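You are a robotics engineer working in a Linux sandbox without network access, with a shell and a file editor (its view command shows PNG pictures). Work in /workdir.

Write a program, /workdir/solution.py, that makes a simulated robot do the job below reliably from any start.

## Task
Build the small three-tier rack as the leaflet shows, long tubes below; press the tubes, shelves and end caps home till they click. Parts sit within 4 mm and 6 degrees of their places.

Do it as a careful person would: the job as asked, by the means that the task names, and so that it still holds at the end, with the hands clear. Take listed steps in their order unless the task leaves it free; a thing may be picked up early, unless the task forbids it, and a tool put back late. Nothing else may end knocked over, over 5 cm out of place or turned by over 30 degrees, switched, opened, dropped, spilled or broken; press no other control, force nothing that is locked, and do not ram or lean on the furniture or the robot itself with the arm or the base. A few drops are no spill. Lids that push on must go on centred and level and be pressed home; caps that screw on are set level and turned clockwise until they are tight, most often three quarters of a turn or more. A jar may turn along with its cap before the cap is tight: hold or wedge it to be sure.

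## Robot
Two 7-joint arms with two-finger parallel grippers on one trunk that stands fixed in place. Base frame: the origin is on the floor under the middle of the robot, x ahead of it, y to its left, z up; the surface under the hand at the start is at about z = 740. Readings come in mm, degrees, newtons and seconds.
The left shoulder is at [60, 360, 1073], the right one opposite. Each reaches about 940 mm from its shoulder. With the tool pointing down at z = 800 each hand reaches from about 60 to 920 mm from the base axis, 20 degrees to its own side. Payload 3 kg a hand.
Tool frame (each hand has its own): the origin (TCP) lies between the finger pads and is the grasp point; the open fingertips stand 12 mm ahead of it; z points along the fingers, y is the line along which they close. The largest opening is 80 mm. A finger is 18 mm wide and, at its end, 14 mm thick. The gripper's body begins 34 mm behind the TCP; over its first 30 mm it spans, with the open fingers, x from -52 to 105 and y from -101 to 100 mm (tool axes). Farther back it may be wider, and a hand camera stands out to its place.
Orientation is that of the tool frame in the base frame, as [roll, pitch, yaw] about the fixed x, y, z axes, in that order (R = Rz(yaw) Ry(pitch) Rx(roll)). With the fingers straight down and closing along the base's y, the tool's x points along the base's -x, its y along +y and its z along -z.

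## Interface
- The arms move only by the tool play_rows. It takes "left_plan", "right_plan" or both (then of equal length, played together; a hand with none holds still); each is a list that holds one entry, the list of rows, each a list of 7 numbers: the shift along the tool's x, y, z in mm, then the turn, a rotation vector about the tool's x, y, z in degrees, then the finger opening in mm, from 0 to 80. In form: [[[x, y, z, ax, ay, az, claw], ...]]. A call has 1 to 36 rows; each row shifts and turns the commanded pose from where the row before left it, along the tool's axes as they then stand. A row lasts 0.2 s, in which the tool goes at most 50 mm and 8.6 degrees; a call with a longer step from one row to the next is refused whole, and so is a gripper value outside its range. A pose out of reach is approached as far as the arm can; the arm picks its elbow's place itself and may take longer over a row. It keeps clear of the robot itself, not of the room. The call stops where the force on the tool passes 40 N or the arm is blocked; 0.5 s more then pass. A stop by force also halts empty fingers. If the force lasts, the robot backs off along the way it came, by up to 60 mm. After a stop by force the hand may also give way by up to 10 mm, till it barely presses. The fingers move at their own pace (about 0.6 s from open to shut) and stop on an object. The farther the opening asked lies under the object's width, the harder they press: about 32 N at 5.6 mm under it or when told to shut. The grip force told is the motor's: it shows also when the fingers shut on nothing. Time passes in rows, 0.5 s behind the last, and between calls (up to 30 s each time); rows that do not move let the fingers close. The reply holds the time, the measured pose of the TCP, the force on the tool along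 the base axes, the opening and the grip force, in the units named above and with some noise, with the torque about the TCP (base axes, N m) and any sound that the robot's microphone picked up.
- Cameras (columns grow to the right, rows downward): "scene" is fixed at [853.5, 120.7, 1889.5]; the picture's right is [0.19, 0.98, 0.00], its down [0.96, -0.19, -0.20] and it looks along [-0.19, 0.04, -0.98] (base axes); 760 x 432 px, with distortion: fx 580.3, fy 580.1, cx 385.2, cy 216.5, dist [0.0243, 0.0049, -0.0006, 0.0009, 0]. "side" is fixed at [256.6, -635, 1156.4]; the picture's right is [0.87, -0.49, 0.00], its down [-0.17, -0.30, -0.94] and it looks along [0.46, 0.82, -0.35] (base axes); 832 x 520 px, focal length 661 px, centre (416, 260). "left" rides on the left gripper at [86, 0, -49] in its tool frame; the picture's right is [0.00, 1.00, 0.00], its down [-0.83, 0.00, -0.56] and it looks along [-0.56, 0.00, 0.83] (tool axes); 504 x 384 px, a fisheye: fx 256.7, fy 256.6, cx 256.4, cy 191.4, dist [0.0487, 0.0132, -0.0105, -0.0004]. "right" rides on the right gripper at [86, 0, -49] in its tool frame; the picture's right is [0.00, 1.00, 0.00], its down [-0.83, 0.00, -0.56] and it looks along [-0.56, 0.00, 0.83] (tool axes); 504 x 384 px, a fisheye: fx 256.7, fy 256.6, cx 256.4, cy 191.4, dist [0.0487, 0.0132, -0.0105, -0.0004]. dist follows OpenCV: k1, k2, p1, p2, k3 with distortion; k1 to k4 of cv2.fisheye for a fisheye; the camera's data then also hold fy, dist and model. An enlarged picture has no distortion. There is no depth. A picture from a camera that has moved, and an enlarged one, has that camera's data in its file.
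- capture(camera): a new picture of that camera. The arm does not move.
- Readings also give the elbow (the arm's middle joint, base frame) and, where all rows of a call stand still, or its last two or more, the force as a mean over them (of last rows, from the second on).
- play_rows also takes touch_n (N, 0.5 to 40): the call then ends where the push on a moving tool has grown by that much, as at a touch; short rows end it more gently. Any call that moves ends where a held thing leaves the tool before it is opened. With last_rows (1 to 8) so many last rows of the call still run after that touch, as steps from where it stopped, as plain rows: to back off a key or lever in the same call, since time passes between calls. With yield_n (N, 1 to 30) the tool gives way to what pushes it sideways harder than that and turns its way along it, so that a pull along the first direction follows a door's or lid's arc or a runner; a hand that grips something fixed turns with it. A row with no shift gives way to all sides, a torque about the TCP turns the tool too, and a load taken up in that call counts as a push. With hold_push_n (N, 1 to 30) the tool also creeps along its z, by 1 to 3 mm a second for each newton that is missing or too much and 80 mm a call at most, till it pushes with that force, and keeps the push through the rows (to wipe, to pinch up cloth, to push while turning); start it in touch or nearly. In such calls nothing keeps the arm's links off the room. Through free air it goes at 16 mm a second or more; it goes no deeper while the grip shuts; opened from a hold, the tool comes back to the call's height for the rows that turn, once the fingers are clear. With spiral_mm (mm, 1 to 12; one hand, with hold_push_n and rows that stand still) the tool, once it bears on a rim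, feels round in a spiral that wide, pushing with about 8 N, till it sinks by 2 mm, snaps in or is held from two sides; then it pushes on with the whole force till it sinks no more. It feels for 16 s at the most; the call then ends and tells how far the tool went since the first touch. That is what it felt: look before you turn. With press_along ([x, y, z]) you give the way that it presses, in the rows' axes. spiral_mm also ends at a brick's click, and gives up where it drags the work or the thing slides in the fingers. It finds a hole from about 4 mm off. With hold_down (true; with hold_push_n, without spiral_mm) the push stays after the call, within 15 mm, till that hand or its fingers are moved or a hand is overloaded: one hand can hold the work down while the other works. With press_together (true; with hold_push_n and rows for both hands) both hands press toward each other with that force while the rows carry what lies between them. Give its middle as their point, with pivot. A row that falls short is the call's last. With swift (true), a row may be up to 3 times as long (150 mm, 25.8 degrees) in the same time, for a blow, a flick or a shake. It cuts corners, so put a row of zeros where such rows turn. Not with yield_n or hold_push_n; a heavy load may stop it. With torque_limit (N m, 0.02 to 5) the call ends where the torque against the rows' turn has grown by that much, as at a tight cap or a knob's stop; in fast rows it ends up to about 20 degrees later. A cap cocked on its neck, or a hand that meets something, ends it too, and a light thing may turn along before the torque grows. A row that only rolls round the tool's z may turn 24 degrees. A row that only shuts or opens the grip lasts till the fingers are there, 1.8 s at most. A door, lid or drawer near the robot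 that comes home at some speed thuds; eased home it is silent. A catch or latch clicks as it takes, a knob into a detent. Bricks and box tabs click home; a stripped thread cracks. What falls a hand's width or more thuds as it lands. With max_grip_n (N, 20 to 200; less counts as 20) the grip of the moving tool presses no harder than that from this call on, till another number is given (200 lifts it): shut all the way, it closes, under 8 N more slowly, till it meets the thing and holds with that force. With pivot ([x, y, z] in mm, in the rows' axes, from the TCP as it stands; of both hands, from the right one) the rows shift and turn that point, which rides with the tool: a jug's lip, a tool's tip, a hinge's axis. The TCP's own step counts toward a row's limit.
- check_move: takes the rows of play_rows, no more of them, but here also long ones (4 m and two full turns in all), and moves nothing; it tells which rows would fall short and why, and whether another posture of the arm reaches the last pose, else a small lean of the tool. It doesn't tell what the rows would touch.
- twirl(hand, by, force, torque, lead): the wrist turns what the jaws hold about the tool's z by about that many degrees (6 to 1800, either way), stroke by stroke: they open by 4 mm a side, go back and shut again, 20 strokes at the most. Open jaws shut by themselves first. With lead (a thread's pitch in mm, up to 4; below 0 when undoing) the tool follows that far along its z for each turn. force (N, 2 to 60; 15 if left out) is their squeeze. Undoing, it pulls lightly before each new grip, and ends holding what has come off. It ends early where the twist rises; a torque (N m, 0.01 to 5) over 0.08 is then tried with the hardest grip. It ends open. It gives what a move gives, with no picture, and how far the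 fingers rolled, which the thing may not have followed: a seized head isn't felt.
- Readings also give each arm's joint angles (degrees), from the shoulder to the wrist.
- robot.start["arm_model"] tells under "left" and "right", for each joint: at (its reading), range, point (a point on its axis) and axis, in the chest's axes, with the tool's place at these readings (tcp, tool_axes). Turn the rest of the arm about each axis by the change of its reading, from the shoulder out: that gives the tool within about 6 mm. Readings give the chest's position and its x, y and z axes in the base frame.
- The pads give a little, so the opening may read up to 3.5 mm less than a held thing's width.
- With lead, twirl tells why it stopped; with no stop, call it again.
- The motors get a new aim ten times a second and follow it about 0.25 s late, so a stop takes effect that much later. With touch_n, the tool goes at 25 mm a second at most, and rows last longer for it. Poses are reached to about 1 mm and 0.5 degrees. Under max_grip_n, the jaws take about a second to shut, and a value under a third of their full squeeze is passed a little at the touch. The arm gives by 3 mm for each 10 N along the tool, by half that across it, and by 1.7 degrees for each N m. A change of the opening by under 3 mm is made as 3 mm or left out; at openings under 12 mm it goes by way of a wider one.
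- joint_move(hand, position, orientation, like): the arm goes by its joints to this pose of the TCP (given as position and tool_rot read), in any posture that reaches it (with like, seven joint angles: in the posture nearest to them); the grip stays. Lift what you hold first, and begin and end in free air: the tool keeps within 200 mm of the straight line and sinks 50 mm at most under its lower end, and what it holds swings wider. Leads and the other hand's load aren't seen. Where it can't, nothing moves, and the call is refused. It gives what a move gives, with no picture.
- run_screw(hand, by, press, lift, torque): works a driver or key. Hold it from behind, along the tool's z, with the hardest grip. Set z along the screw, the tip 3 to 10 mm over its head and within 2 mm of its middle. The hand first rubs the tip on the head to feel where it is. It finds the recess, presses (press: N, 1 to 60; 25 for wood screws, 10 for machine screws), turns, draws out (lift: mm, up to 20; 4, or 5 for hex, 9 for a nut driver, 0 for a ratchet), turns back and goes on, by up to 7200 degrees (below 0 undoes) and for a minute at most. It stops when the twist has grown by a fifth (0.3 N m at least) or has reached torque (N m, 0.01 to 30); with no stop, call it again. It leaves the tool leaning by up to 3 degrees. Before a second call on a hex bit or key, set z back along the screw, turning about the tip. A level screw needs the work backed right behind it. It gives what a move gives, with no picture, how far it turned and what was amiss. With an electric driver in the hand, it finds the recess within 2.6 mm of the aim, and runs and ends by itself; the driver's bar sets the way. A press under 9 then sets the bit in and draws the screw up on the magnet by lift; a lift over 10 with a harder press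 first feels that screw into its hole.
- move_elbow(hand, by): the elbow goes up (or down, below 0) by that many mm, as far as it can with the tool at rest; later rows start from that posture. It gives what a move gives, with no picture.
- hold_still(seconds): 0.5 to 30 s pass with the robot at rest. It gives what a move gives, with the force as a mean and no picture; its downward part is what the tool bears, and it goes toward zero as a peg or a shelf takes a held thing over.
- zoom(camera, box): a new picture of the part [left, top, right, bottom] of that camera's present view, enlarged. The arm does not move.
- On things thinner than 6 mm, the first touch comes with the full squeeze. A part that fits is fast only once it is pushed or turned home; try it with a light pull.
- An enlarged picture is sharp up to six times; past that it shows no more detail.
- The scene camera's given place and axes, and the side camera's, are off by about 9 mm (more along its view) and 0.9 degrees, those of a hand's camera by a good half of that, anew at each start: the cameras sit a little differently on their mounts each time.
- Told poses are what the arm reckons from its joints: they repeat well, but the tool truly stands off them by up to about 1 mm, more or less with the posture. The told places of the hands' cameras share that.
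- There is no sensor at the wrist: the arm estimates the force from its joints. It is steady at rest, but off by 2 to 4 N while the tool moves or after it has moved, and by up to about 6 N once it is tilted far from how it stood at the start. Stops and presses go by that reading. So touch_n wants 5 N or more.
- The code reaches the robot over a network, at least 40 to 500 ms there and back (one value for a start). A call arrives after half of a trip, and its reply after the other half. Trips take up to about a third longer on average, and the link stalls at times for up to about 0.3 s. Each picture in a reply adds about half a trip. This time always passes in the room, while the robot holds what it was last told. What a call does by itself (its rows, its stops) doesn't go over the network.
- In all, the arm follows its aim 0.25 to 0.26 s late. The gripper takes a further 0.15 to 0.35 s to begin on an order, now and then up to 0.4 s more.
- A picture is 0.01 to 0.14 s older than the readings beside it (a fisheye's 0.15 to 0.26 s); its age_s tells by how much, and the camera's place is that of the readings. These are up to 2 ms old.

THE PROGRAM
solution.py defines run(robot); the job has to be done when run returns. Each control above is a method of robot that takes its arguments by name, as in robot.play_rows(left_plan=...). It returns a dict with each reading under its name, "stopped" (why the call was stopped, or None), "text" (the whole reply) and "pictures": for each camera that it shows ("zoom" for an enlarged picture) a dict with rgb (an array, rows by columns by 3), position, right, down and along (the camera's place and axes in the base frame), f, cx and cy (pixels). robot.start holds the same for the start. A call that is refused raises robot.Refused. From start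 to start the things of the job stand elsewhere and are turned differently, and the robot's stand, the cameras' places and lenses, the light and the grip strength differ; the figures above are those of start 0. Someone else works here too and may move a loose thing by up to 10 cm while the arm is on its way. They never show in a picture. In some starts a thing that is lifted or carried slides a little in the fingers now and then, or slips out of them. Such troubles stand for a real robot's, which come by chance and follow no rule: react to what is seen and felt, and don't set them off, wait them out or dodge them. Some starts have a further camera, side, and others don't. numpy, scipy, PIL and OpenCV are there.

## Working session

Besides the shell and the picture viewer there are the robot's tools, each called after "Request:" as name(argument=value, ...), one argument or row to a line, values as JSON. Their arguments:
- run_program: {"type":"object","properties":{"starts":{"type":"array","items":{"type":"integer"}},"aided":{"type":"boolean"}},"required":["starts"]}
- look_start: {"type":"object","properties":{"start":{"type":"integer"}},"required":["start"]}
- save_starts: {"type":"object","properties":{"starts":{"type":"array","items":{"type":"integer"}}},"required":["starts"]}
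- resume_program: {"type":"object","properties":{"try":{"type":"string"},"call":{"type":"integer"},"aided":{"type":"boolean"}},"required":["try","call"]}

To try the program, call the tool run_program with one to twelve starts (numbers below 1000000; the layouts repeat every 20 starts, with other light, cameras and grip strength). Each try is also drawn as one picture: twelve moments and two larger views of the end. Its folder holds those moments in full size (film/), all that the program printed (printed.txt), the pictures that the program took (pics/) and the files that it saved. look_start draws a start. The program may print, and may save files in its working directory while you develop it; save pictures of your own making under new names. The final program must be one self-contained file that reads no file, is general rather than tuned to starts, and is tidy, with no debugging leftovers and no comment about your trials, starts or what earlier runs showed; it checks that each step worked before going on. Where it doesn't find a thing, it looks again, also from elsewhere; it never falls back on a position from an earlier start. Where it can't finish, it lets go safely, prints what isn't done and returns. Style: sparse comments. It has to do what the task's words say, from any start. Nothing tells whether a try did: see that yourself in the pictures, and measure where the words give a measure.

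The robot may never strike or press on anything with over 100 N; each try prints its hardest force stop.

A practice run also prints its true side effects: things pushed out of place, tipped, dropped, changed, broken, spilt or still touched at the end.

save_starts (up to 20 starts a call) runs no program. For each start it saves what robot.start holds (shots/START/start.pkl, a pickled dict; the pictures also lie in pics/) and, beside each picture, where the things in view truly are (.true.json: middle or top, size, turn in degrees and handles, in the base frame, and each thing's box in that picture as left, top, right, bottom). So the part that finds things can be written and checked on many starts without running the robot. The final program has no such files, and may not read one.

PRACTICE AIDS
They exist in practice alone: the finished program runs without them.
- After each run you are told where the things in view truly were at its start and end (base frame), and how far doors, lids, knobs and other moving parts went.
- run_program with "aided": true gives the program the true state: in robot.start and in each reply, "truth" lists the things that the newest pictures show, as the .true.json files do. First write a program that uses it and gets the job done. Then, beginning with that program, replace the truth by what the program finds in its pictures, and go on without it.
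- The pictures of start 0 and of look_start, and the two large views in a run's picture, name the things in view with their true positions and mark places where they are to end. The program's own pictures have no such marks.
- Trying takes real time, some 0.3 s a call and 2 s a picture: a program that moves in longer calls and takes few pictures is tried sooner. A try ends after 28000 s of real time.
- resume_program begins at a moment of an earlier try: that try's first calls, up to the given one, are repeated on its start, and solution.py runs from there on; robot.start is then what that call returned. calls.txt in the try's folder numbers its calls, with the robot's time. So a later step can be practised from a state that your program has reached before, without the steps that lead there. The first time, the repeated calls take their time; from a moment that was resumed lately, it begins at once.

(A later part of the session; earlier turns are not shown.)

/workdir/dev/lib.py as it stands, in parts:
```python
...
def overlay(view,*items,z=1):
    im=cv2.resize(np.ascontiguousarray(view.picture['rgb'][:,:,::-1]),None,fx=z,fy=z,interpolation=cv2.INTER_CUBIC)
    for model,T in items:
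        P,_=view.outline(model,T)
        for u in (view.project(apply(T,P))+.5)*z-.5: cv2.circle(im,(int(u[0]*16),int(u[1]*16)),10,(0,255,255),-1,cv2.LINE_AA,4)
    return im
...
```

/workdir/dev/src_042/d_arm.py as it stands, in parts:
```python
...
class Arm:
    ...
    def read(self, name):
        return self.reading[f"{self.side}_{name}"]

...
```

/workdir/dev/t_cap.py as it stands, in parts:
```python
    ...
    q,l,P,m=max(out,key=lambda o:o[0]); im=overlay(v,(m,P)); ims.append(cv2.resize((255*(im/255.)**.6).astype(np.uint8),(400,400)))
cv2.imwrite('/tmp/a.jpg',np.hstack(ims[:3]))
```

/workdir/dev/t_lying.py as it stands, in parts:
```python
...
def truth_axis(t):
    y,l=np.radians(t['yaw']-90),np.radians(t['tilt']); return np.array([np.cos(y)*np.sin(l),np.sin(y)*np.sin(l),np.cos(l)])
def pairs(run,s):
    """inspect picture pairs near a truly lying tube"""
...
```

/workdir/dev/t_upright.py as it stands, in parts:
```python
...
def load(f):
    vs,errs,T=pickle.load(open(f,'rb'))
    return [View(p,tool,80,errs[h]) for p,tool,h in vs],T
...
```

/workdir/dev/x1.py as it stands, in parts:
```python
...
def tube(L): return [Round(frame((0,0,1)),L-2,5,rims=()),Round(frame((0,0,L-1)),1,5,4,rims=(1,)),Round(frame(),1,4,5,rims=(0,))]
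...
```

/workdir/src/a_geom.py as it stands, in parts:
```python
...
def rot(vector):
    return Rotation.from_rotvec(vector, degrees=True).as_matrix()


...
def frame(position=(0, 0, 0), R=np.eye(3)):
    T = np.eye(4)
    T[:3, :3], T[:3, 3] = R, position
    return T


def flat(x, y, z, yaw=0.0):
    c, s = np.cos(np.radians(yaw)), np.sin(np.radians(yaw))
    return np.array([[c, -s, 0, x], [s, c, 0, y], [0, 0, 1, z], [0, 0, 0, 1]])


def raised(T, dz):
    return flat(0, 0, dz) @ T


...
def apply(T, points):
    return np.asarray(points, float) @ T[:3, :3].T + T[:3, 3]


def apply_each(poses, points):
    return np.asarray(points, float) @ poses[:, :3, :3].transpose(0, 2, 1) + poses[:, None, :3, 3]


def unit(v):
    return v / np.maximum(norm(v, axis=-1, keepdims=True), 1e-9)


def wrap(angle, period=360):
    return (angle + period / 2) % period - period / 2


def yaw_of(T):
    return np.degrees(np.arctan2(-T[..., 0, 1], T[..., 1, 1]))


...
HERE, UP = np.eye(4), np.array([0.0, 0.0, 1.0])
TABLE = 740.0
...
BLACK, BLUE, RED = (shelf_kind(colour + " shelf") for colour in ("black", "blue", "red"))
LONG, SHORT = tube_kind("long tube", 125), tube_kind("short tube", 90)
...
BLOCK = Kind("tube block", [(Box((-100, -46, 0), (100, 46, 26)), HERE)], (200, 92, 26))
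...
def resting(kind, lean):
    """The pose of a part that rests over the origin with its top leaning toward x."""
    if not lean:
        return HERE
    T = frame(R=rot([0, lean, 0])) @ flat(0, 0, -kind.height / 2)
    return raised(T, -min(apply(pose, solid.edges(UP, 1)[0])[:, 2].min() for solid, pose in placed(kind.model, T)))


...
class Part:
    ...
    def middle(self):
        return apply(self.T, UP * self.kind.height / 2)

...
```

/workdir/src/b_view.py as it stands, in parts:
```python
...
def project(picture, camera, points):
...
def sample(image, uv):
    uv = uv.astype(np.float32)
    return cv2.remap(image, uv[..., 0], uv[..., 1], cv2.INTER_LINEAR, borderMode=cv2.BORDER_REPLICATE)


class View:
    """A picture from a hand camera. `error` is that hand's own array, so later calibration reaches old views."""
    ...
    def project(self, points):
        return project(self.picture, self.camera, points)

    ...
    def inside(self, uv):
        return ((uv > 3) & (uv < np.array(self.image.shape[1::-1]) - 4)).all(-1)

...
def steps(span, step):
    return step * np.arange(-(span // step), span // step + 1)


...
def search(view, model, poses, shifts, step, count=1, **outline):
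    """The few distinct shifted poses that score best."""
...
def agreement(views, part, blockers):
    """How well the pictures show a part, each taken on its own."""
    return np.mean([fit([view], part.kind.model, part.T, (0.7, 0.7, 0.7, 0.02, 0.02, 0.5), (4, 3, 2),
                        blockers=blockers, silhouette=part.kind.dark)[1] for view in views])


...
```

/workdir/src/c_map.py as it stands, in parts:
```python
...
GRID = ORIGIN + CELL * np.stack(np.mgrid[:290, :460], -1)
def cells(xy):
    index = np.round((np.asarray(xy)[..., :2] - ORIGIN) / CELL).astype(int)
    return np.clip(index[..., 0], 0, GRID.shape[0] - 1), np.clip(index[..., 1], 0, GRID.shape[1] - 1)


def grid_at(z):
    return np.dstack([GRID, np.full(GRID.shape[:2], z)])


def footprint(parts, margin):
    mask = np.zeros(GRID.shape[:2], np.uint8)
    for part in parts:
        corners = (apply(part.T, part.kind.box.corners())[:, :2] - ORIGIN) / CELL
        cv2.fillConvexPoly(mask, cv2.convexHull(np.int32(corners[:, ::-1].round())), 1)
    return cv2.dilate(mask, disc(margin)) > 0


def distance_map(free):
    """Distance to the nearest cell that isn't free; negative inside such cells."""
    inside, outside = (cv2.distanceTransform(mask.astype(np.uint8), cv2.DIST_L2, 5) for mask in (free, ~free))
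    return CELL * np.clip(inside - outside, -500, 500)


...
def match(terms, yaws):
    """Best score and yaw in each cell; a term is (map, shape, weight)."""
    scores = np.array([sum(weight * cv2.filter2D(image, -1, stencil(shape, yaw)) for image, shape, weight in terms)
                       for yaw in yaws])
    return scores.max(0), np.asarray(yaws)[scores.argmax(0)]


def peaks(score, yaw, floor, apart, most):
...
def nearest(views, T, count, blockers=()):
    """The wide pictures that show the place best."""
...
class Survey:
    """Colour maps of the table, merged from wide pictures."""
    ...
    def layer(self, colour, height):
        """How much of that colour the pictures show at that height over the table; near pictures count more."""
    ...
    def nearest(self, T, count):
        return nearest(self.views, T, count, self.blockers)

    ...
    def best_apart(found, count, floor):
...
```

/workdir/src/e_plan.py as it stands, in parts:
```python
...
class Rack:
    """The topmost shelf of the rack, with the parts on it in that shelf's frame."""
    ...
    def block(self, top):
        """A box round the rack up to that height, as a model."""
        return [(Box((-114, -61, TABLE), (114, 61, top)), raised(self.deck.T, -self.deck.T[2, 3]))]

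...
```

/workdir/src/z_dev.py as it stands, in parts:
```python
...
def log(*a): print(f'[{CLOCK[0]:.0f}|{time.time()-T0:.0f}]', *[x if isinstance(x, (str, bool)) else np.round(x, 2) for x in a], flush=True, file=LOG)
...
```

```bash
cd /workdir; cat > /tmp/t3.py <<'E'
__name__='x'
exec(open('/workdir/dev/t_lying.py').read())
K=float(os.environ.get('K',25)); W=float(os.environ.get('W',8))
def stripe(view, kind, poses):
    along=np.r_[-9,-6,-3,np.linspace(2,kind.height-2,24),kind.height+np.array([3,6,9])]
    points=apply_each(poses,along[:,None]*UP)
    aside=unit(np.cross(poses[:,None,:3,2],points-view.eye))
    left,right,*band=(sample(view.image,view.project(points+k*aside)) for k in (-W,W,-3,-1,1,3))
    mid=np.mean(band,axis=0)
    contrast=np.minimum(norm(mid-left,axis=2),norm(mid-right,axis=2))
    shown=contrast/(contrast+K)*view.inside(view.project(points))
    return shown[:,3:-3].mean(1)-0.25*np.c_[shown[:,:3],shown[:,-3:]].mean(1)
def locate_lying(views,tube,leans):
    kind,stand,lean=tube.kind,tube.stand,tube.lean
    rests={l:resting(kind,l) for l in leans}
    for span,step in ((1,2),(.3,1),(.15,.5)):
        for moves in (product([0],steps(14*span,step),steps(12*span,step),leans),product(steps(30*span,step),[0],[0],leans)):
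            opts=[(stand@flat(x,y,0,t),l) for x,y,t,l in moves]
            sc=np.mean([stripe(v,kind,np.array([T@rests[l] for T,l in opts])) for v in views],axis=0)
            stand,lean=opts[sc.argmax()]
    return Part(kind,stand@rests[lean]),sc.max()
rng=np.random.default_rng(0); ims=[]
for s in (154,156,157,158,159):
    for n,vs,part,tr,q,rack in pairs('044',s):
        if q<.1: continue
        t=time.time()
        st=part.stand@flat(rng.uniform(-5,5),rng.uniform(-4,4),0,rng.uniform(-3,3))
        p,q2=locate_lying(vs,Part(part.kind,st@resting(part.kind,90)),range(80,101,2))
        real=tr and norm(tr['centre']-part.middle)<24
        print(n,'REAL' if real else '    ',q,round(q2,2),p.lean,real and (tr['centre']-p.middle,tr['tilt'],round(wrap(tr['yaw']-90-yaw_of(p.T),180))),round(time.time()-t,1))
        ims.append((n,[overlay(v,(p.kind.model,p.T)) for v in vs]))
pickle.dump(ims,open('/tmp/ims.pkl','wb'))
E
OMP_NUM_THREADS=1 python3 /tmp/t3.py
```

```text
154/o094 REAL 0.31 0.69 96 (array([-1.91, -0.45, -3.68]), 90, 2) 0.2
154/o096      0.14 0.47 82 False 0.2
154/o100      0.17 0.45 92 False 0.2
154/o121 REAL 0.3 0.69 96 (array([-2.26, -1.3 , -3.68]), 90, 1) 0.2
154/o123      0.15 0.46 82 False 0.2
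154/o135      0.17 0.47 94 False 0.2
154/o150 REAL 0.28 0.68 94 (array([-2.46, -1.33, -2.13]), 90, 0) 0.2
154/o154      0.18 0.48 94 False 0.2
154/o173 REAL 0.31 0.69 92 (array([-2.1 , -0.47, -0.57]), 90, 0) 0.2
154/o177      0.16 0.47 94 False 0.2
154/o193 REAL 0.58 0.68 96 (array([-2.74, -1.83, -3.68]), 90, 1) 0.2
156/o023 REAL 0.4 0.72 96 (array([-1.75, -1.3 , -0.51]), 86, 3) 0.2
156/o027 REAL 0.33 0.75 98 (array([-1.58, -2.94, -2.66]), 86, 5) 0.2
156/o157      0.43 0.79 92 None 0.2
156/o161 REAL 0.36 0.73 98 (array([-3.58, -0.11, -0.66]), 97, 2) 0.2
156/o174 REAL 0.45 0.73 100 (array([-4.39, -0.74, -2.79]), 97, 1) 0.2
156/o176      0.39 0.81 94 None 0.2
156/o191 REAL 0.45 0.71 84 (array([3.99, 5.61, 0.6 ]), 97, 0) 0.2
156/o193      0.28 0.59 92 False 0.2
156/o197 REAL 0.35 0.71 84 (array([4.23, 5.01, 0.6 ]), 97, 0) 0.2
157/o037      0.16 0.53 94 False 0.2
157/o060 REAL 0.32 0.73 92 (array([-1.29, -0.95, -1.18]), 90, 1) 0.2
157/o068      0.13 0.67 86 None 0.2
157/o085 REAL 0.29 0.74 90 (array([-1.72, -0.3 ,  0.  ]), 90, 1) 0.2
157/o110 REAL 0.52 0.74 90 (array([-1.96, -0.59,  0.  ]), 90, 1) 0.2
157/o146 REAL 0.51 0.64 92 (array([ 7.86,  2.77, -0.57]), 90, 3) 0.2
157/o150      0.41 0.55 84 None 0.2
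157/o158      0.5 0.61 84 None 0.2
158/o027 REAL 0.39 0.73 86 (array([ 0.85,  0.21, -4.28]), 90, -3) 0.2
158/o029      0.34 0.59 90 False 0.2
159/o037      0.31 0.56 80 None 0.2
159/o039 REAL 0.29 0.71 90 (array([-2.62, -0.76,  7.  ]), 83, -9) 0.2
159/o051      0.16 0.45 98 None 0.2
159/o068      0.53 0.51 98 None 0.2
159/o082      0.5 0.53 94 None 0.2
159/o086      0.22 0.65 98 False 0.2
159/o106      0.51 0.53 80 None 0.2
159/o110 REAL 0.39 0.71 84 (array([-2.36, -0.75,  0.6 ]), 83, -11) 0.2
159/o122      0.11 0.63 94 None 0.2
159/o132      0.53 0.54 80 None 0.2
```

```bash
cd /workdir; cat > /tmp/v.py <<'E'
import pickle,sys,cv2,numpy as np
ims=dict(pickle.load(open('/tmp/ims.pkl','rb')))
T=[]
for n in sys.argv[1:]:
    for im in ims[n]:
        im=cv2.resize(im,(400,400*im.shape[0]//im.shape[1])); im=np.pad(im[:400],((0,max(0,400-im.shape[0])),(0,0),(0,0))); cv2.putText(im,n,(3,14),0,.5,(0,0,255),1); T.append(im)
T+=[T[0]*0]*(-len(T)%4)
cv2.imwrite('/tmp/a.jpg',np.vstack([np.hstack(T[i:i+4]) for i in range(0,len(T),4)]))
E
python3 /tmp/v.py 157/o146 154/o094 158/o027 157/o068 159/o122 159/o110
```

```text
(no output)
```

View /tmp/a.jpg

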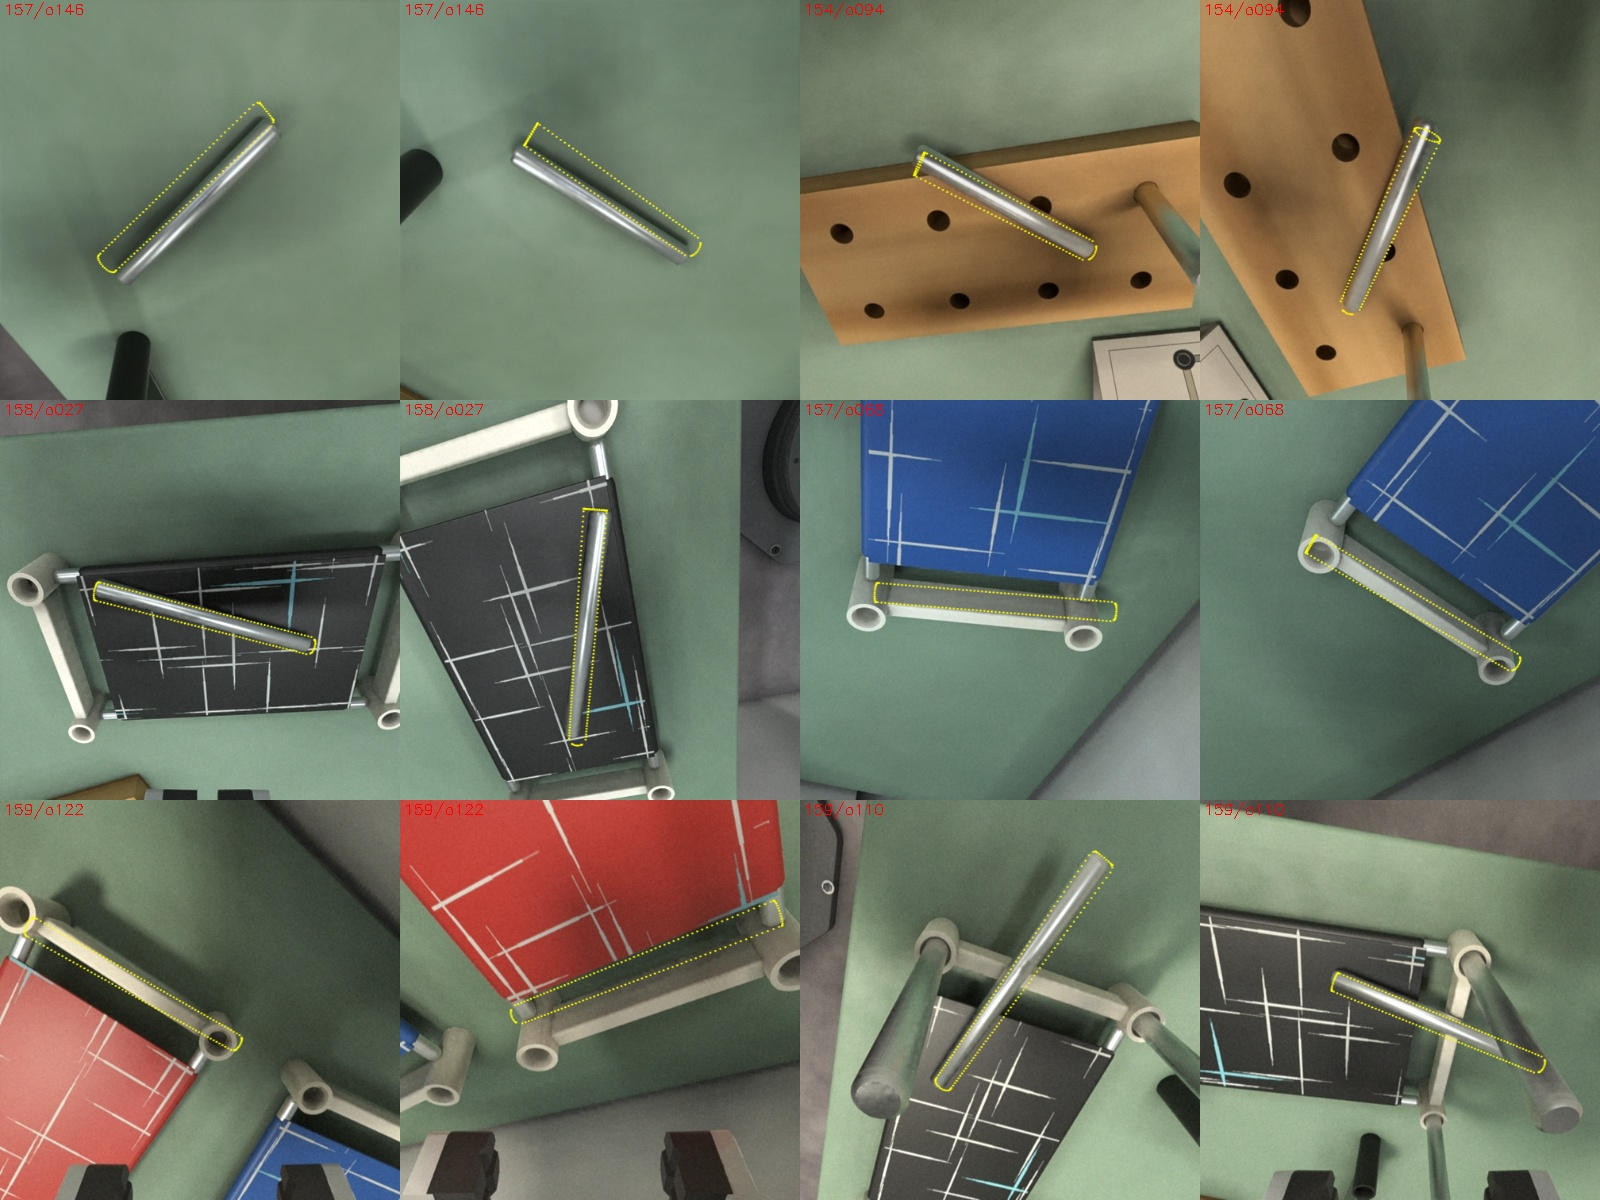

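```bash
cd /workdir; cat > /tmp/t3.py <<'E'
__name__='x'
exec(open('/workdir/dev/t_lying.py').read())
K=float(os.environ.get('K',25)); W=float(os.environ.get('W',7.5)); BAND=eval(os.environ.get('B','(-3,-1,1,3)')); EW=float(os.environ.get('EW',.5))
def relief(things):
    """height of the things over each cell"""
    heights=np.full(GRID.shape[:2],TABLE)
    for thing in things:
        x,y=abs(apply(inv(thing.T),grid_at(0))[...,:2]).transpose(2,0,1)
        shapes=[((x<100)&(y<46),26)] if thing.kind is BLOCK else [((x<108)&(y<56),24),((abs(x-105)<6)&(y<56),31.5),(np.hypot(x-105,y-52)<9,38)]
        if thing.kind is not BLOCK: shapes[0]=((x<83)&(y<56),24)
        for mask,h in shapes: heights[mask]=thing.T[2,3]+h
    return heights
def lay(kind,stands,heights):
    along=np.linspace(-.5,.5,31)*kind.height; tilts=np.arange(-20,21)
    under=heights[cells(apply_each(stands,along[:,None]*[1,0,0]))]
    middles=(under[:,None]-np.tan(np.radians(tilts))[:,None]*along).max(2)+.01*abs(tilts)
    poses=stands@np.array([frame(R=rot([0,90-t,0]))@flat(0,0,-kind.height/2) for t in tilts])[middles.argmin(1)]
    poses[:,2,3]+=middles.min(1)+5-stands[:,2,3]
    return poses
def stripe(view, kind, poses):
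    along=np.r_[-9,-6,-3,np.linspace(2,kind.height-2,24),kind.height+np.array([3,6,9])]
    points=apply_each(poses,along[:,None]*UP)
    aside=unit(np.cross(poses[:,None,:3,2],points-view.eye))
    grey=np.log(view.image.min(2)+15)
    left,right,*band=(sample(grey,view.project(points+k*aside)) for k in (-W,W,*BAND))
    mid=np.mean(band,axis=0)
    contrast=np.maximum(mid-np.maximum(left,right),0)
    shown=contrast/(contrast+K/100)*view.inside(view.project(points))
    return shown[:,3:-3].mean(1)-EW*np.c_[shown[:,:3],shown[:,-3:]].mean(1)
def locate_lying(views,tube,heights):
    kind,stand=tube.kind,tube.stand
    for step,span in ((2,14),(.6,2.4)):
        stands=stand@np.array([flat(2*x,y,0,t) for x,y,t in product(steps(span,step),repeat=3)])
        poses=lay(kind,stands,heights)
        sc=np.mean([stripe(v,kind,poses) for v in views],axis=0)
        stand=stands[sc.argmax()]
    return Part(kind,poses[sc.argmax()]),sc.max()
rng=np.random.default_rng(0); ims=[]
for s in (154,156,157,158,159):
    top,parts,_=pickle.load(open(f'/workdir/runs/044_start{s}/world.pkl','rb'))
    things=[Part(k,P) for n,P in parts for k in (BLOCK,RED,BLUE) if k.name==n]
    for n,vs,part,tr,q,rack in pairs('044',s):
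        if q<.1: continue
        m=re.search(r'\[(.*?)\] (\S+)',rack.split('] rack')[1]); deck=Part(BLACK,flat(*np.array(m[1].split(),float),float(m[2])))
        t=time.time()
        st=part.stand@flat(rng.uniform(-5,5),rng.uniform(-4,4),0,rng.uniform(-3,3))
        p,q2=locate_lying(vs,Part(part.kind,st@resting(part.kind,90)),relief(things+[deck]))
        real=tr and norm(tr['centre']-part.middle)<24
        a=truth_axis(tr) if real else 0
        print(n,'REAL' if real else '    ',q,round(q2,2),round(agreement(vs,p,[]),2),p.lean,real and ((tr['centre']-p.middle)@p.stand[:3,:3],tr['tilt'],round(wrap(tr['yaw']-90-yaw_of(p.T),180))),round(time.time()-t,1))
        ims.append((n,[overlay(v,(p.kind.model,p.T)) for v in vs]))
pickle.dump(ims,open('/tmp/ims.pkl','wb'))
E
OMP_NUM_THREADS=1 python3 /tmp/t3.py
```

```text
154/o094 REAL 0.31 0.66 0.44 90 (array([-1.11,  1.12,  0.03]), 90, 1) 0.3
154/o096      0.14 0.08 0.08 90 False 0.3
154/o100      0.17 0.05 0.1 90 False 0.2
154/o121 REAL 0.3 0.66 0.34 90 (array([-2.96,  1.15,  0.05]), 90, 2) 0.2
154/o123      0.15 0.14 0.24 90 False 0.2
154/o135      0.17 0.05 0.1 90 False 0.2
154/o150 REAL 0.28 0.67 0.43 90 (array([-1.41,  0.92,  0.03]), 90, 1) 0.2
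154/o154      0.18 0.05 0.12 90 False 0.2
154/o173 REAL 0.31 0.66 0.46 90 (array([-1.78,  0.85,  0.03]), 90, 1) 0.3
154/o177      0.16 0.07 0.12 90 False 0.3
154/o193 REAL 0.58 0.66 0.37 90 (array([-2.2 ,  1.2 ,  0.03]), 90, 1) 0.3
156/o023 REAL 0.4 0.63 0.5 94 (array([-0.85,  0.25,  0.35]), 86, 2) 0.2
156/o027 REAL 0.33 0.67 0.51 94 (array([-1.17,  0.26,  0.3 ]), 86, 3) 0.2
156/o157      0.43 0.34 0.16 86 None 0.2
156/o161 REAL 0.36 0.64 0.39 97 (array([-2.4 ,  1.36, -0.82]), 97, 2) 0.2
156/o174 REAL 0.45 0.64 0.44 97 (array([-4.01,  1.53, -0.82]), 97, 1) 0.2
156/o176      0.39 0.31 0.15 90 None 0.2
156/o191 REAL 0.45 0.64 0.44 97 (array([-1.89,  1.  , -0.8 ]), 97, 2) 0.2
156/o193      0.28 0.35 0.28 90 False 0.2
156/o197 REAL 0.35 0.64 0.36 97 (array([-3.17,  1.2 , -0.82]), 97, 1) 0.2
157/o037      0.16 0.29 0.12 90 False 0.2
157/o060 REAL 0.32 0.65 0.2 90 (array([0.7 , 2.11, 0.  ]), 90, 0) 0.2
157/o068      0.13 0.3 0.11 90 None 0.2
157/o085 REAL 0.29 0.66 0.57 90 (array([0.15, 1.44, 0.02]), 90, 0) 0.3
157/o110 REAL 0.52 0.66 0.24 90 (array([1.07, 1.64, 0.01]), 90, 1) 0.3
157/o146 REAL 0.51 0.5 0.42 90 (array([0.31, 0.67, 0.  ]), 90, -1) 0.3
157/o150      0.41 0.3 0.13 90 None 0.2
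157/o158      0.5 0.47 0.26 86 None 0.2
158/o027 REAL 0.39 0.61 0.35 90 (array([-1.94,  0.41, -0.07]), 90, 2) 0.2
158/o029      0.34 0.38 0.24 90 False 0.2
159/o037      0.31 0.33 0.18 90 None 0.2
159/o039 REAL 0.29 0.55 0.4 84 (array([-0.54,  0.35, -0.16]), 83, -11) 0.2
159/o051      0.16 0.02 0.1 90 None 0.2
159/o068      0.53 0.31 0.15 90 None 0.2
159/o082      0.5 0.32 0.25 90 None 0.2
159/o086      0.22 0.37 0.18 94 False 0.2
159/o106      0.51 0.32 0.17 90 None 0.2
159/o110 REAL 0.39 0.55 0.37 84 (array([-0.69,  1.25, -0.14]), 83, -11) 0.2
159/o122      0.11 0.29 0.17 90 None 0.2
159/o132      0.53 0.31 0.17 90 None 0.2
```

```bash
cd /workdir; grep -E 'INSPECT (long|short) tube [^ ]+ \[[^]]*\] 90 .*tilt 90' runs/0[0-4]*_start*/log.txt | grep -v '^runs/044' | cut -c1-150 | head -30; cat > /tmp/t4.py <<'E'
__name__='x'
src=open('/tmp/t3.py').read(); exec(src[:src.index('rng=np')]); VERB[0]=False
def load(f):
    vs,errs,T=pickle.load(open(f,'rb'))
    return [View(p,tool,80,errs[h]) for p,tool,h in vs],T
CASES=[(156,'019',LONG,(488,.2,740,45.2),(458,-56)),(156,'170',LONG,(458.5,-21.7,740,46.2),(399,-26)),(156,'187',LONG,(458.5,-21.7,740,46.4),(399,-26)),(158,'023',LONG,(561,.6,740,90.6),(536,-12)),(159,'029',LONG,(542.5,2.3,740,-89.3),(524,97)),(159,'056',LONG,(542.1,1.1,740,-90),(524,97)),(159,'094',LONG,(542.1,.5,740,-90),(524,97)),
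 (154,'086',SHORT,(509.5,-1.8,875,89.5),(695,-14)),(154,'109',SHORT,(509.5,-.8,875,89.5),(695,-14)),(157,'025',LONG,(542.8,56,740,-150),(733,-227)),(157,'050',LONG,(544.2,56,740,-150),(733,-227)),(157,'144',SHORT,(544,35.6,875,14.6),(496,-240))]
for s,f,kind,d,xy in CASES:
    V,_=load(f'/workdir/runs/044_start{s}/survey{f}.pkl')
    top,parts,_=pickle.load(open(f'/workdir/runs/044_start{s}/world.pkl','rb'))
    deck=Part(BLACK,flat(*d)); rack=Rack(deck)
    things=[Part(k,P) for n,P in parts for k in (BLOCK,RED,BLUE) if k.name==n]+[deck]
    S=Survey(V,rack.block(d[2])); H=relief(things); t=time.time(); out=[]; half=kind.height/2
    for floor in sorted({0,24,round(d[2]-740+24)}):
        area=(distance_map(top)>6)&~footprint(things,0) if floor==0 else footprint([t for t in things if abs(t.T[2,3]+24-740-floor)<3],0)
        grey=S.layer('other',floor+6)-sum(S.layer(n,floor+6) for n in ('dark','red','blue','wood'))
        grey=np.clip(grey,0,1)*(H<740+floor+4)
        stroke=[(grey,lambda x,y:(x<half-3)&(y<3.5),1.0),(grey,lambda x,y:(x<half)&(abs(y-15)<4),-1.0)]
        score,yaw=match(stroke,np.arange(0,180,4))
        for T in peaks(np.where(area,score,0),yaw,.2,18,4):
            p,q=locate_lying(S.nearest(raised(T,floor),2),Part(kind,T@resting(kind,90)),H)
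            out.append(f"{'*' if norm(p.xy-xy)<12 else ''}{floor}:{score[cells(T[:3,3])]:.2f}/{q:.2f}")
    print(s,f,' '.join(out),round(time.time()-t,1))
E
OMP_NUM_THREADS=1 python3 /tmp/t4.py
```

```text
runs/035_start113/log.txt:[1748|2404] INSPECT long tube 0.75 [591.37 -54.37] 90 96.24 T[1.6 0.4 0. ] tilt 90/90.0 dyaw 90
runs/035_start113/log.txt:[2904|3630] INSPECT long tube 0.73 [591.78 -54.14] 90 96.32 T[1.2 0.1 0. ] tilt 90/90.0 dyaw 90
runs/035_start113/log.txt:[3538|4291] INSPECT long tube 0.58 [723.5  253.44] 90 5.5 T[ 0.5 -1.4  0. ] tilt 90/90.0 dyaw 90
runs/035_start113/log.txt:[3610|4367] INSPECT long tube 0.55 [724.19 253.77] 90 5.9 T[-0.2 -1.8  0. ] tilt 90/90.0 dyaw -90
runs/035_start113/log.txt:[3679|4442] INSPECT long tube 0.61 [723.22 254.64] 90 6.45 T[-0.2 -1.6  0. ] tilt 90/90.0 dyaw 90
runs/035_start113/log.txt:[3745|4504] INSPECT long tube 0.64 [723.82 253.93] 90 -174.17 T[ 0.2 -1.9  0. ] tilt 90/90.0 dyaw 89
runs/035_start113/log.txt:[3810|4568] INSPECT long tube 0.61 [724.22 252.48] 90 5.81 T[-0.2 -1.5  0. ] tilt 90/90.0 dyaw -90
runs/035_start113/log.txt:[3877|4641] INSPECT long tube 0.26 [724.05 252.75] 90 5.58 T[-0.  -5.7  0. ] tilt 90/90.0 dyaw -90
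runs/035_start113/log.txt:[3978|4758] INSPECT long tube 0.6 [722.91 248.69] 90 6.37 T[ 1.1 -1.7  0. ] tilt 90/90.0 dyaw 90
runs/035_start113/log.txt:[4006|4786] INSPECT long tube 0.29 [724.86 255.59] 90 6.59 T[0.1 1.4 0. ] tilt 90/90.0 dyaw 88
runs/035_start113/log.txt:[4079|4867] INSPECT long tube 0.54 [723.73 258.2 ] 90 5.26 T[ 1.3 -1.2  0. ] tilt 90/90.0 dyaw 90
runs/035_start113/log.txt:[4119|4907] INSPECT long tube 0.39 [725.25 253.92] 90 6.19 T[-0.2 -2.9  0. ] tilt 90/90.0 dyaw 89
runs/035_start113/log.txt:[4187|4987] INSPECT long tube 0.6 [724.46 251.9 ] 90 5.69 T[ 0.5 -0.9  0. ] tilt 90/90.0 dyaw 89
runs/035_start113/log.txt:[4216|5021] INSPECT long tube 0.61 [723.63 255.57] 90 6.15 T[ 0.4 -1.6  0. ] tilt 90/90.0 dyaw 90
runs/035_start113/log.txt:[4247|5052] INSPECT long tube 0.63 [723.42 253.37] 90 5.58 T[-0.4 -1.4  0. ] tilt 90/90.0 dyaw 89
runs/035_start113/log.txt:[4335|5146] INSPECT long tube 0.55 [720.19 253.52] 90 5.81 T[ 2.8 -0.5  0. ] tilt 90/90.0 dyaw 89
runs/035_start113/log.txt:[4363|5171] INSPECT long tube 0.62 [724.43 254.27] 90 6.33 T[ 0.6 -1.3  0. ] tilt 90/90.0 dyaw 90
runs/035_start113/log.txt:[4391|5196] INSPECT long tube 0.39 [723.98 254.03] 90 6.52 T[ 0. -3.  0.] tilt 90/90.0 dyaw 89
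runs/035_start113/log.txt:[4466|5273] INSPECT long tube 0.51 [720.01 251.94] 90 5.95 T[ 4.  -0.9  0. ] tilt 90/90.0 dyaw -90
runs/035_start113/log.txt:[4494|5299] INSPECT long tube 0.37 [725.21 255.63] 90 -173.43 T[-0.2 -0.6  0. ] tilt 90/90.0 dyaw 88
runs/035_start113/log.txt:[4561|5376] INSPECT long tube 0.51 [721.49 256.01] 90 5.7 T[ 3.5 -1.   0. ] tilt 90/90.0 dyaw 89
runs/035_start113/log.txt:[4591|5405] INSPECT long tube 0.62 [723.34 253.75] 90 6.03 T[-0.3 -1.8  0. ] tilt 90/90.0 dyaw 90
runs/035_start113/log.txt:[4619|5428] INSPECT long tube 0.61 [723.67 254.19] 90 6.32 T[ 0.3 -1.2  0. ] tilt 90/90.0 dyaw 90
runs/035_start113/log.txt:[4647|5456] INSPECT long tube 0.61 [723.67 254.25] 90 5.54 T[ 0.3 -1.2  0. ] tilt 90/90.0 dyaw 89
runs/035_start113/log.txt:[4674|5484] INSPECT long tube 0.62 [723.49 253.98] 90 6.11 T[-0.5 -1.   0. ] tilt 90/90.0 dyaw 90
runs/035_start113/log.txt:[4702|5509] INSPECT long tube 0.63 [723.37 254.32] 90 6.42 T[-0.4 -1.3  0. ] tilt 90/90.0 dyaw 90
runs/036_start118/log.txt:[850|1239] INSPECT long tube 0.41 [690.   -56.25] 90 58.13 T[-2.  -2.8  0. ] tilt 90/90.0 dyaw -89
runs/036_start118/log.txt:[944|1332] INSPECT long tube 0.49 [688.55 -59.78] 90 59.11 T[-0.6  0.8  0. ] tilt 90/90.0 dyaw 90
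runs/036_start119/log.txt:[707|1118] INSPECT long tube 0.43 [ 669.74 -159.05] 90 48.86 T[-0.7  0.1  0. ] tilt 90/90.0 dyaw -90
runs/036_start119/log.txt:[993|1454] INSPECT long tube 0.43 [ 669.54 -159.14] 90 48.78 T[-0.5  0.1  0. ] tilt 90/90.0 dyaw -90
156 019 0:0.89/0.23 0:0.87/0.46 0:0.84/0.46 0:0.80/0.23 24:0.66/0.05 24:0.64/0.07 24:0.64/0.06 24:0.56/0.09 4.5
156 170 0:0.91/0.24 0:0.87/0.46 0:0.84/0.46 0:0.82/0.24 24:0.66/0.06 24:0.64/0.05 24:0.63/0.05 24:0.55/0.09 4.3
156 187 0:0.90/0.28 0:0.87/0.45 0:0.85/0.45 0:0.81/0.23 24:0.68/0.06 24:0.65/0.06 24:0.64/0.08 24:0.57/0.10 3.6
158 023 0:0.85/0.24 0:0.85/0.47 0:0.79/0.23 0:0.78/0.05 24:0.65/0.05 24:0.63/0.03 24:0.59/0.05 24:0.56/0.07 4.3
159 029 0:0.90/0.47 0:0.86/0.47 0:0.82/0.24 0:0.77/0.47 24:0.68/0.08 24:0.67/0.08 24:0.61/0.07 24:0.60/0.08 3.8
159 056 0:0.89/0.47 0:0.83/0.46 0:0.80/0.23 0:0.78/0.46 24:0.67/0.08 24:0.66/0.09 24:0.59/0.07 24:0.58/0.09 3.4
159 094 0:0.89/0.46 0:0.86/0.46 0:0.82/0.24 0:0.77/0.46 24:0.66/0.06 24:0.65/0.07 24:0.60/0.08 24:0.58/0.07 3.3
154 086 0:0.97/0.30 0:0.96/0.30 0:0.90/0.30 0:0.81/0.25 *24:0.97/0.50 *24:0.78/0.50 *24:0.78/0.50 24:0.57/0.38 159:0.53/0.19 159:0.45/0.18 159:0.45/0.19 159:0.41/0.22 8.5
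154 109 0:0.96/0.30 0:0.96/0.30 0:0.91/0.30 0:0.81/0.27 *24:0.98/0.48 *24:0.79/0.48 *24:0.78/0.47 24:0.57/0.36 159:0.53/0.18 159:0.46/0.19 159:0.44/0.19 159:0.41/0.21 7.4
157 025 0:0.86/0.38 0:0.85/0.32 0:0.82/0.38 0:0.77/0.33 *24:0.82/0.50 24:0.80/0.41 *24:0.73/0.50 *24:0.71/0.50 4.2
157 050 0:0.87/0.35 0:0.85/0.28 0:0.81/0.35 0:0.78/0.28 *24:0.85/0.52 24:0.78/0.42 *24:0.78/0.52 *24:0.73/0.52 3.5
157 144 0:0.93/0.44 0:0.89/0.40 0:0.87/0.29 *0:0.86/0.40 24:0.50/0.27 24:0.45/0.32 24:0.44/0.15 24:0.44/0.32 159:0.37/0.22 159:0.37/0.57 159:0.37/0.65 159:0.37/0.17 5.2
```

```bash
cd /workdir; cat > /tmp/t5.py <<'E'
src=open('/tmp/t4.py').read(); exec(src[:src.index('for s,f,kind')])
rng=np.random.default_rng(1)
for s,f,kind,d,xy in CASES:
    V,_=load(f'/workdir/runs/044_start{s}/survey{f}.pkl')
    top,parts,_=pickle.load(open(f'/workdir/runs/044_start{s}/world.pkl','rb'))
    deck=Part(BLACK,flat(*d)); rack=Rack(deck)
    things=[Part(k,P) for n,P in parts for k in (BLOCK,RED,BLUE) if k.name==n]+[deck]
    S=Survey(V,rack.block(d[2])); H=relief(things); t=time.time(); found=[]
    c=np.array(xy)+rng.uniform(-60,60,2); views=S.nearest(flat(*c,760),3)
    shifts=np.array([flat(x,y,0) for x,y in product(steps(110,12),steps(110,3))])
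    for yaw in range(0,180,4):
        poses=lay(kind,flat(*c,740,yaw)@shifts,H)
        sc=np.mean([stripe(v,kind,poses) for v in views],axis=0)
        found.append((sc.max(),sc.max(),Part(kind,poses[sc.argmax()])))
    Q={id(p):q for q,_,p in found}
    print(s,f,[f"{'*' if norm(p.xy-xy)<14 else ''}{Q[id(p)]:.2f}/{locate_lying(views,p,H)[1]:.2f} {p.middle.round()}" for p in Survey.best_apart(found,4,.1)],round(time.time()-t,1))
E
OMP_NUM_THREADS=1 python3 /tmp/t5.py
```

```text
156 019 ['*0.51/0.54 [457. -59. 774.]', '0.20/0.24 [407. -65. 783.]', '0.17/0.24 [466. -88. 769.]', '0.13/0.20 [536. 111. 774.]'] 4.7
156 170 ['*0.53/0.60 [407. -21. 776.]', '0.20/0.27 [372. -84. 781.]', '0.15/0.18 [465.  49. 769.]', '0.13/0.15 [485.  -1. 769.]'] 4.6
156 187 ['*0.51/0.55 [399. -26. 777.]', '0.25/0.26 [ 403. -111.  782.]', '0.16/0.17 [478.  -8. 769.]', '0.14/0.16 [459.  42. 777.]'] 4.7
158 023 ['*0.50/0.56 [535. -10. 769.]', '0.34/0.42 [ 563. -104.  783.]', '0.19/0.22 [521.  28. 769.]', '0.16/0.24 [518. 114. 774.]'] 4.5
159 029 ['*0.49/0.52 [521.  92. 775.]', '0.24/0.28 [495. -19. 769.]', '0.21/0.23 [535.  -7. 769.]', '0.16/0.17 [554.  91. 745.]'] 4.6
159 056 ['*0.45/0.49 [522.  97. 776.]', '0.19/0.20 [554.  90. 745.]', '0.19/0.22 [584.  -4. 769.]', '0.17/0.18 [567. 103. 781.]'] 4.8
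159 094 ['*0.45/0.52 [525. 100. 776.]', '0.18/0.20 [581.  21. 769.]', '0.17/0.22 [519.  21. 769.]', '0.16/0.27 [495.  23. 769.]'] 4.8
154 086 ['*0.46/0.48 [691. -21. 771.]', '0.14/0.20 [552. -94. 745.]', '0.12/0.15 [683.   3. 771.]', '0.10/0.12 [556.  41. 904.]'] 4.9
154 109 ['*0.46/0.46 [695. -17. 771.]', '0.17/0.20 [538. -90. 745.]', '0.14/0.20 [ 531. -103.  915.]', '0.12/0.14 [685.   7. 771.]'] 4.4
157 025 ['*0.42/0.45 [ 735. -228.  771.]', '0.11/0.19 [ 690. -177.  771.]'] 3.9
157 050 ['*0.41/0.47 [ 730. -228.  771.]'] 4.1
157 144 ['*0.37/0.38 [ 497. -246.  745.]', '0.13/0.16 [450. -73. 908.]', '0.11/0.14 [488. -32. 904.]', '0.10/0.12 [567. -81. 745.]'] 4.4
```

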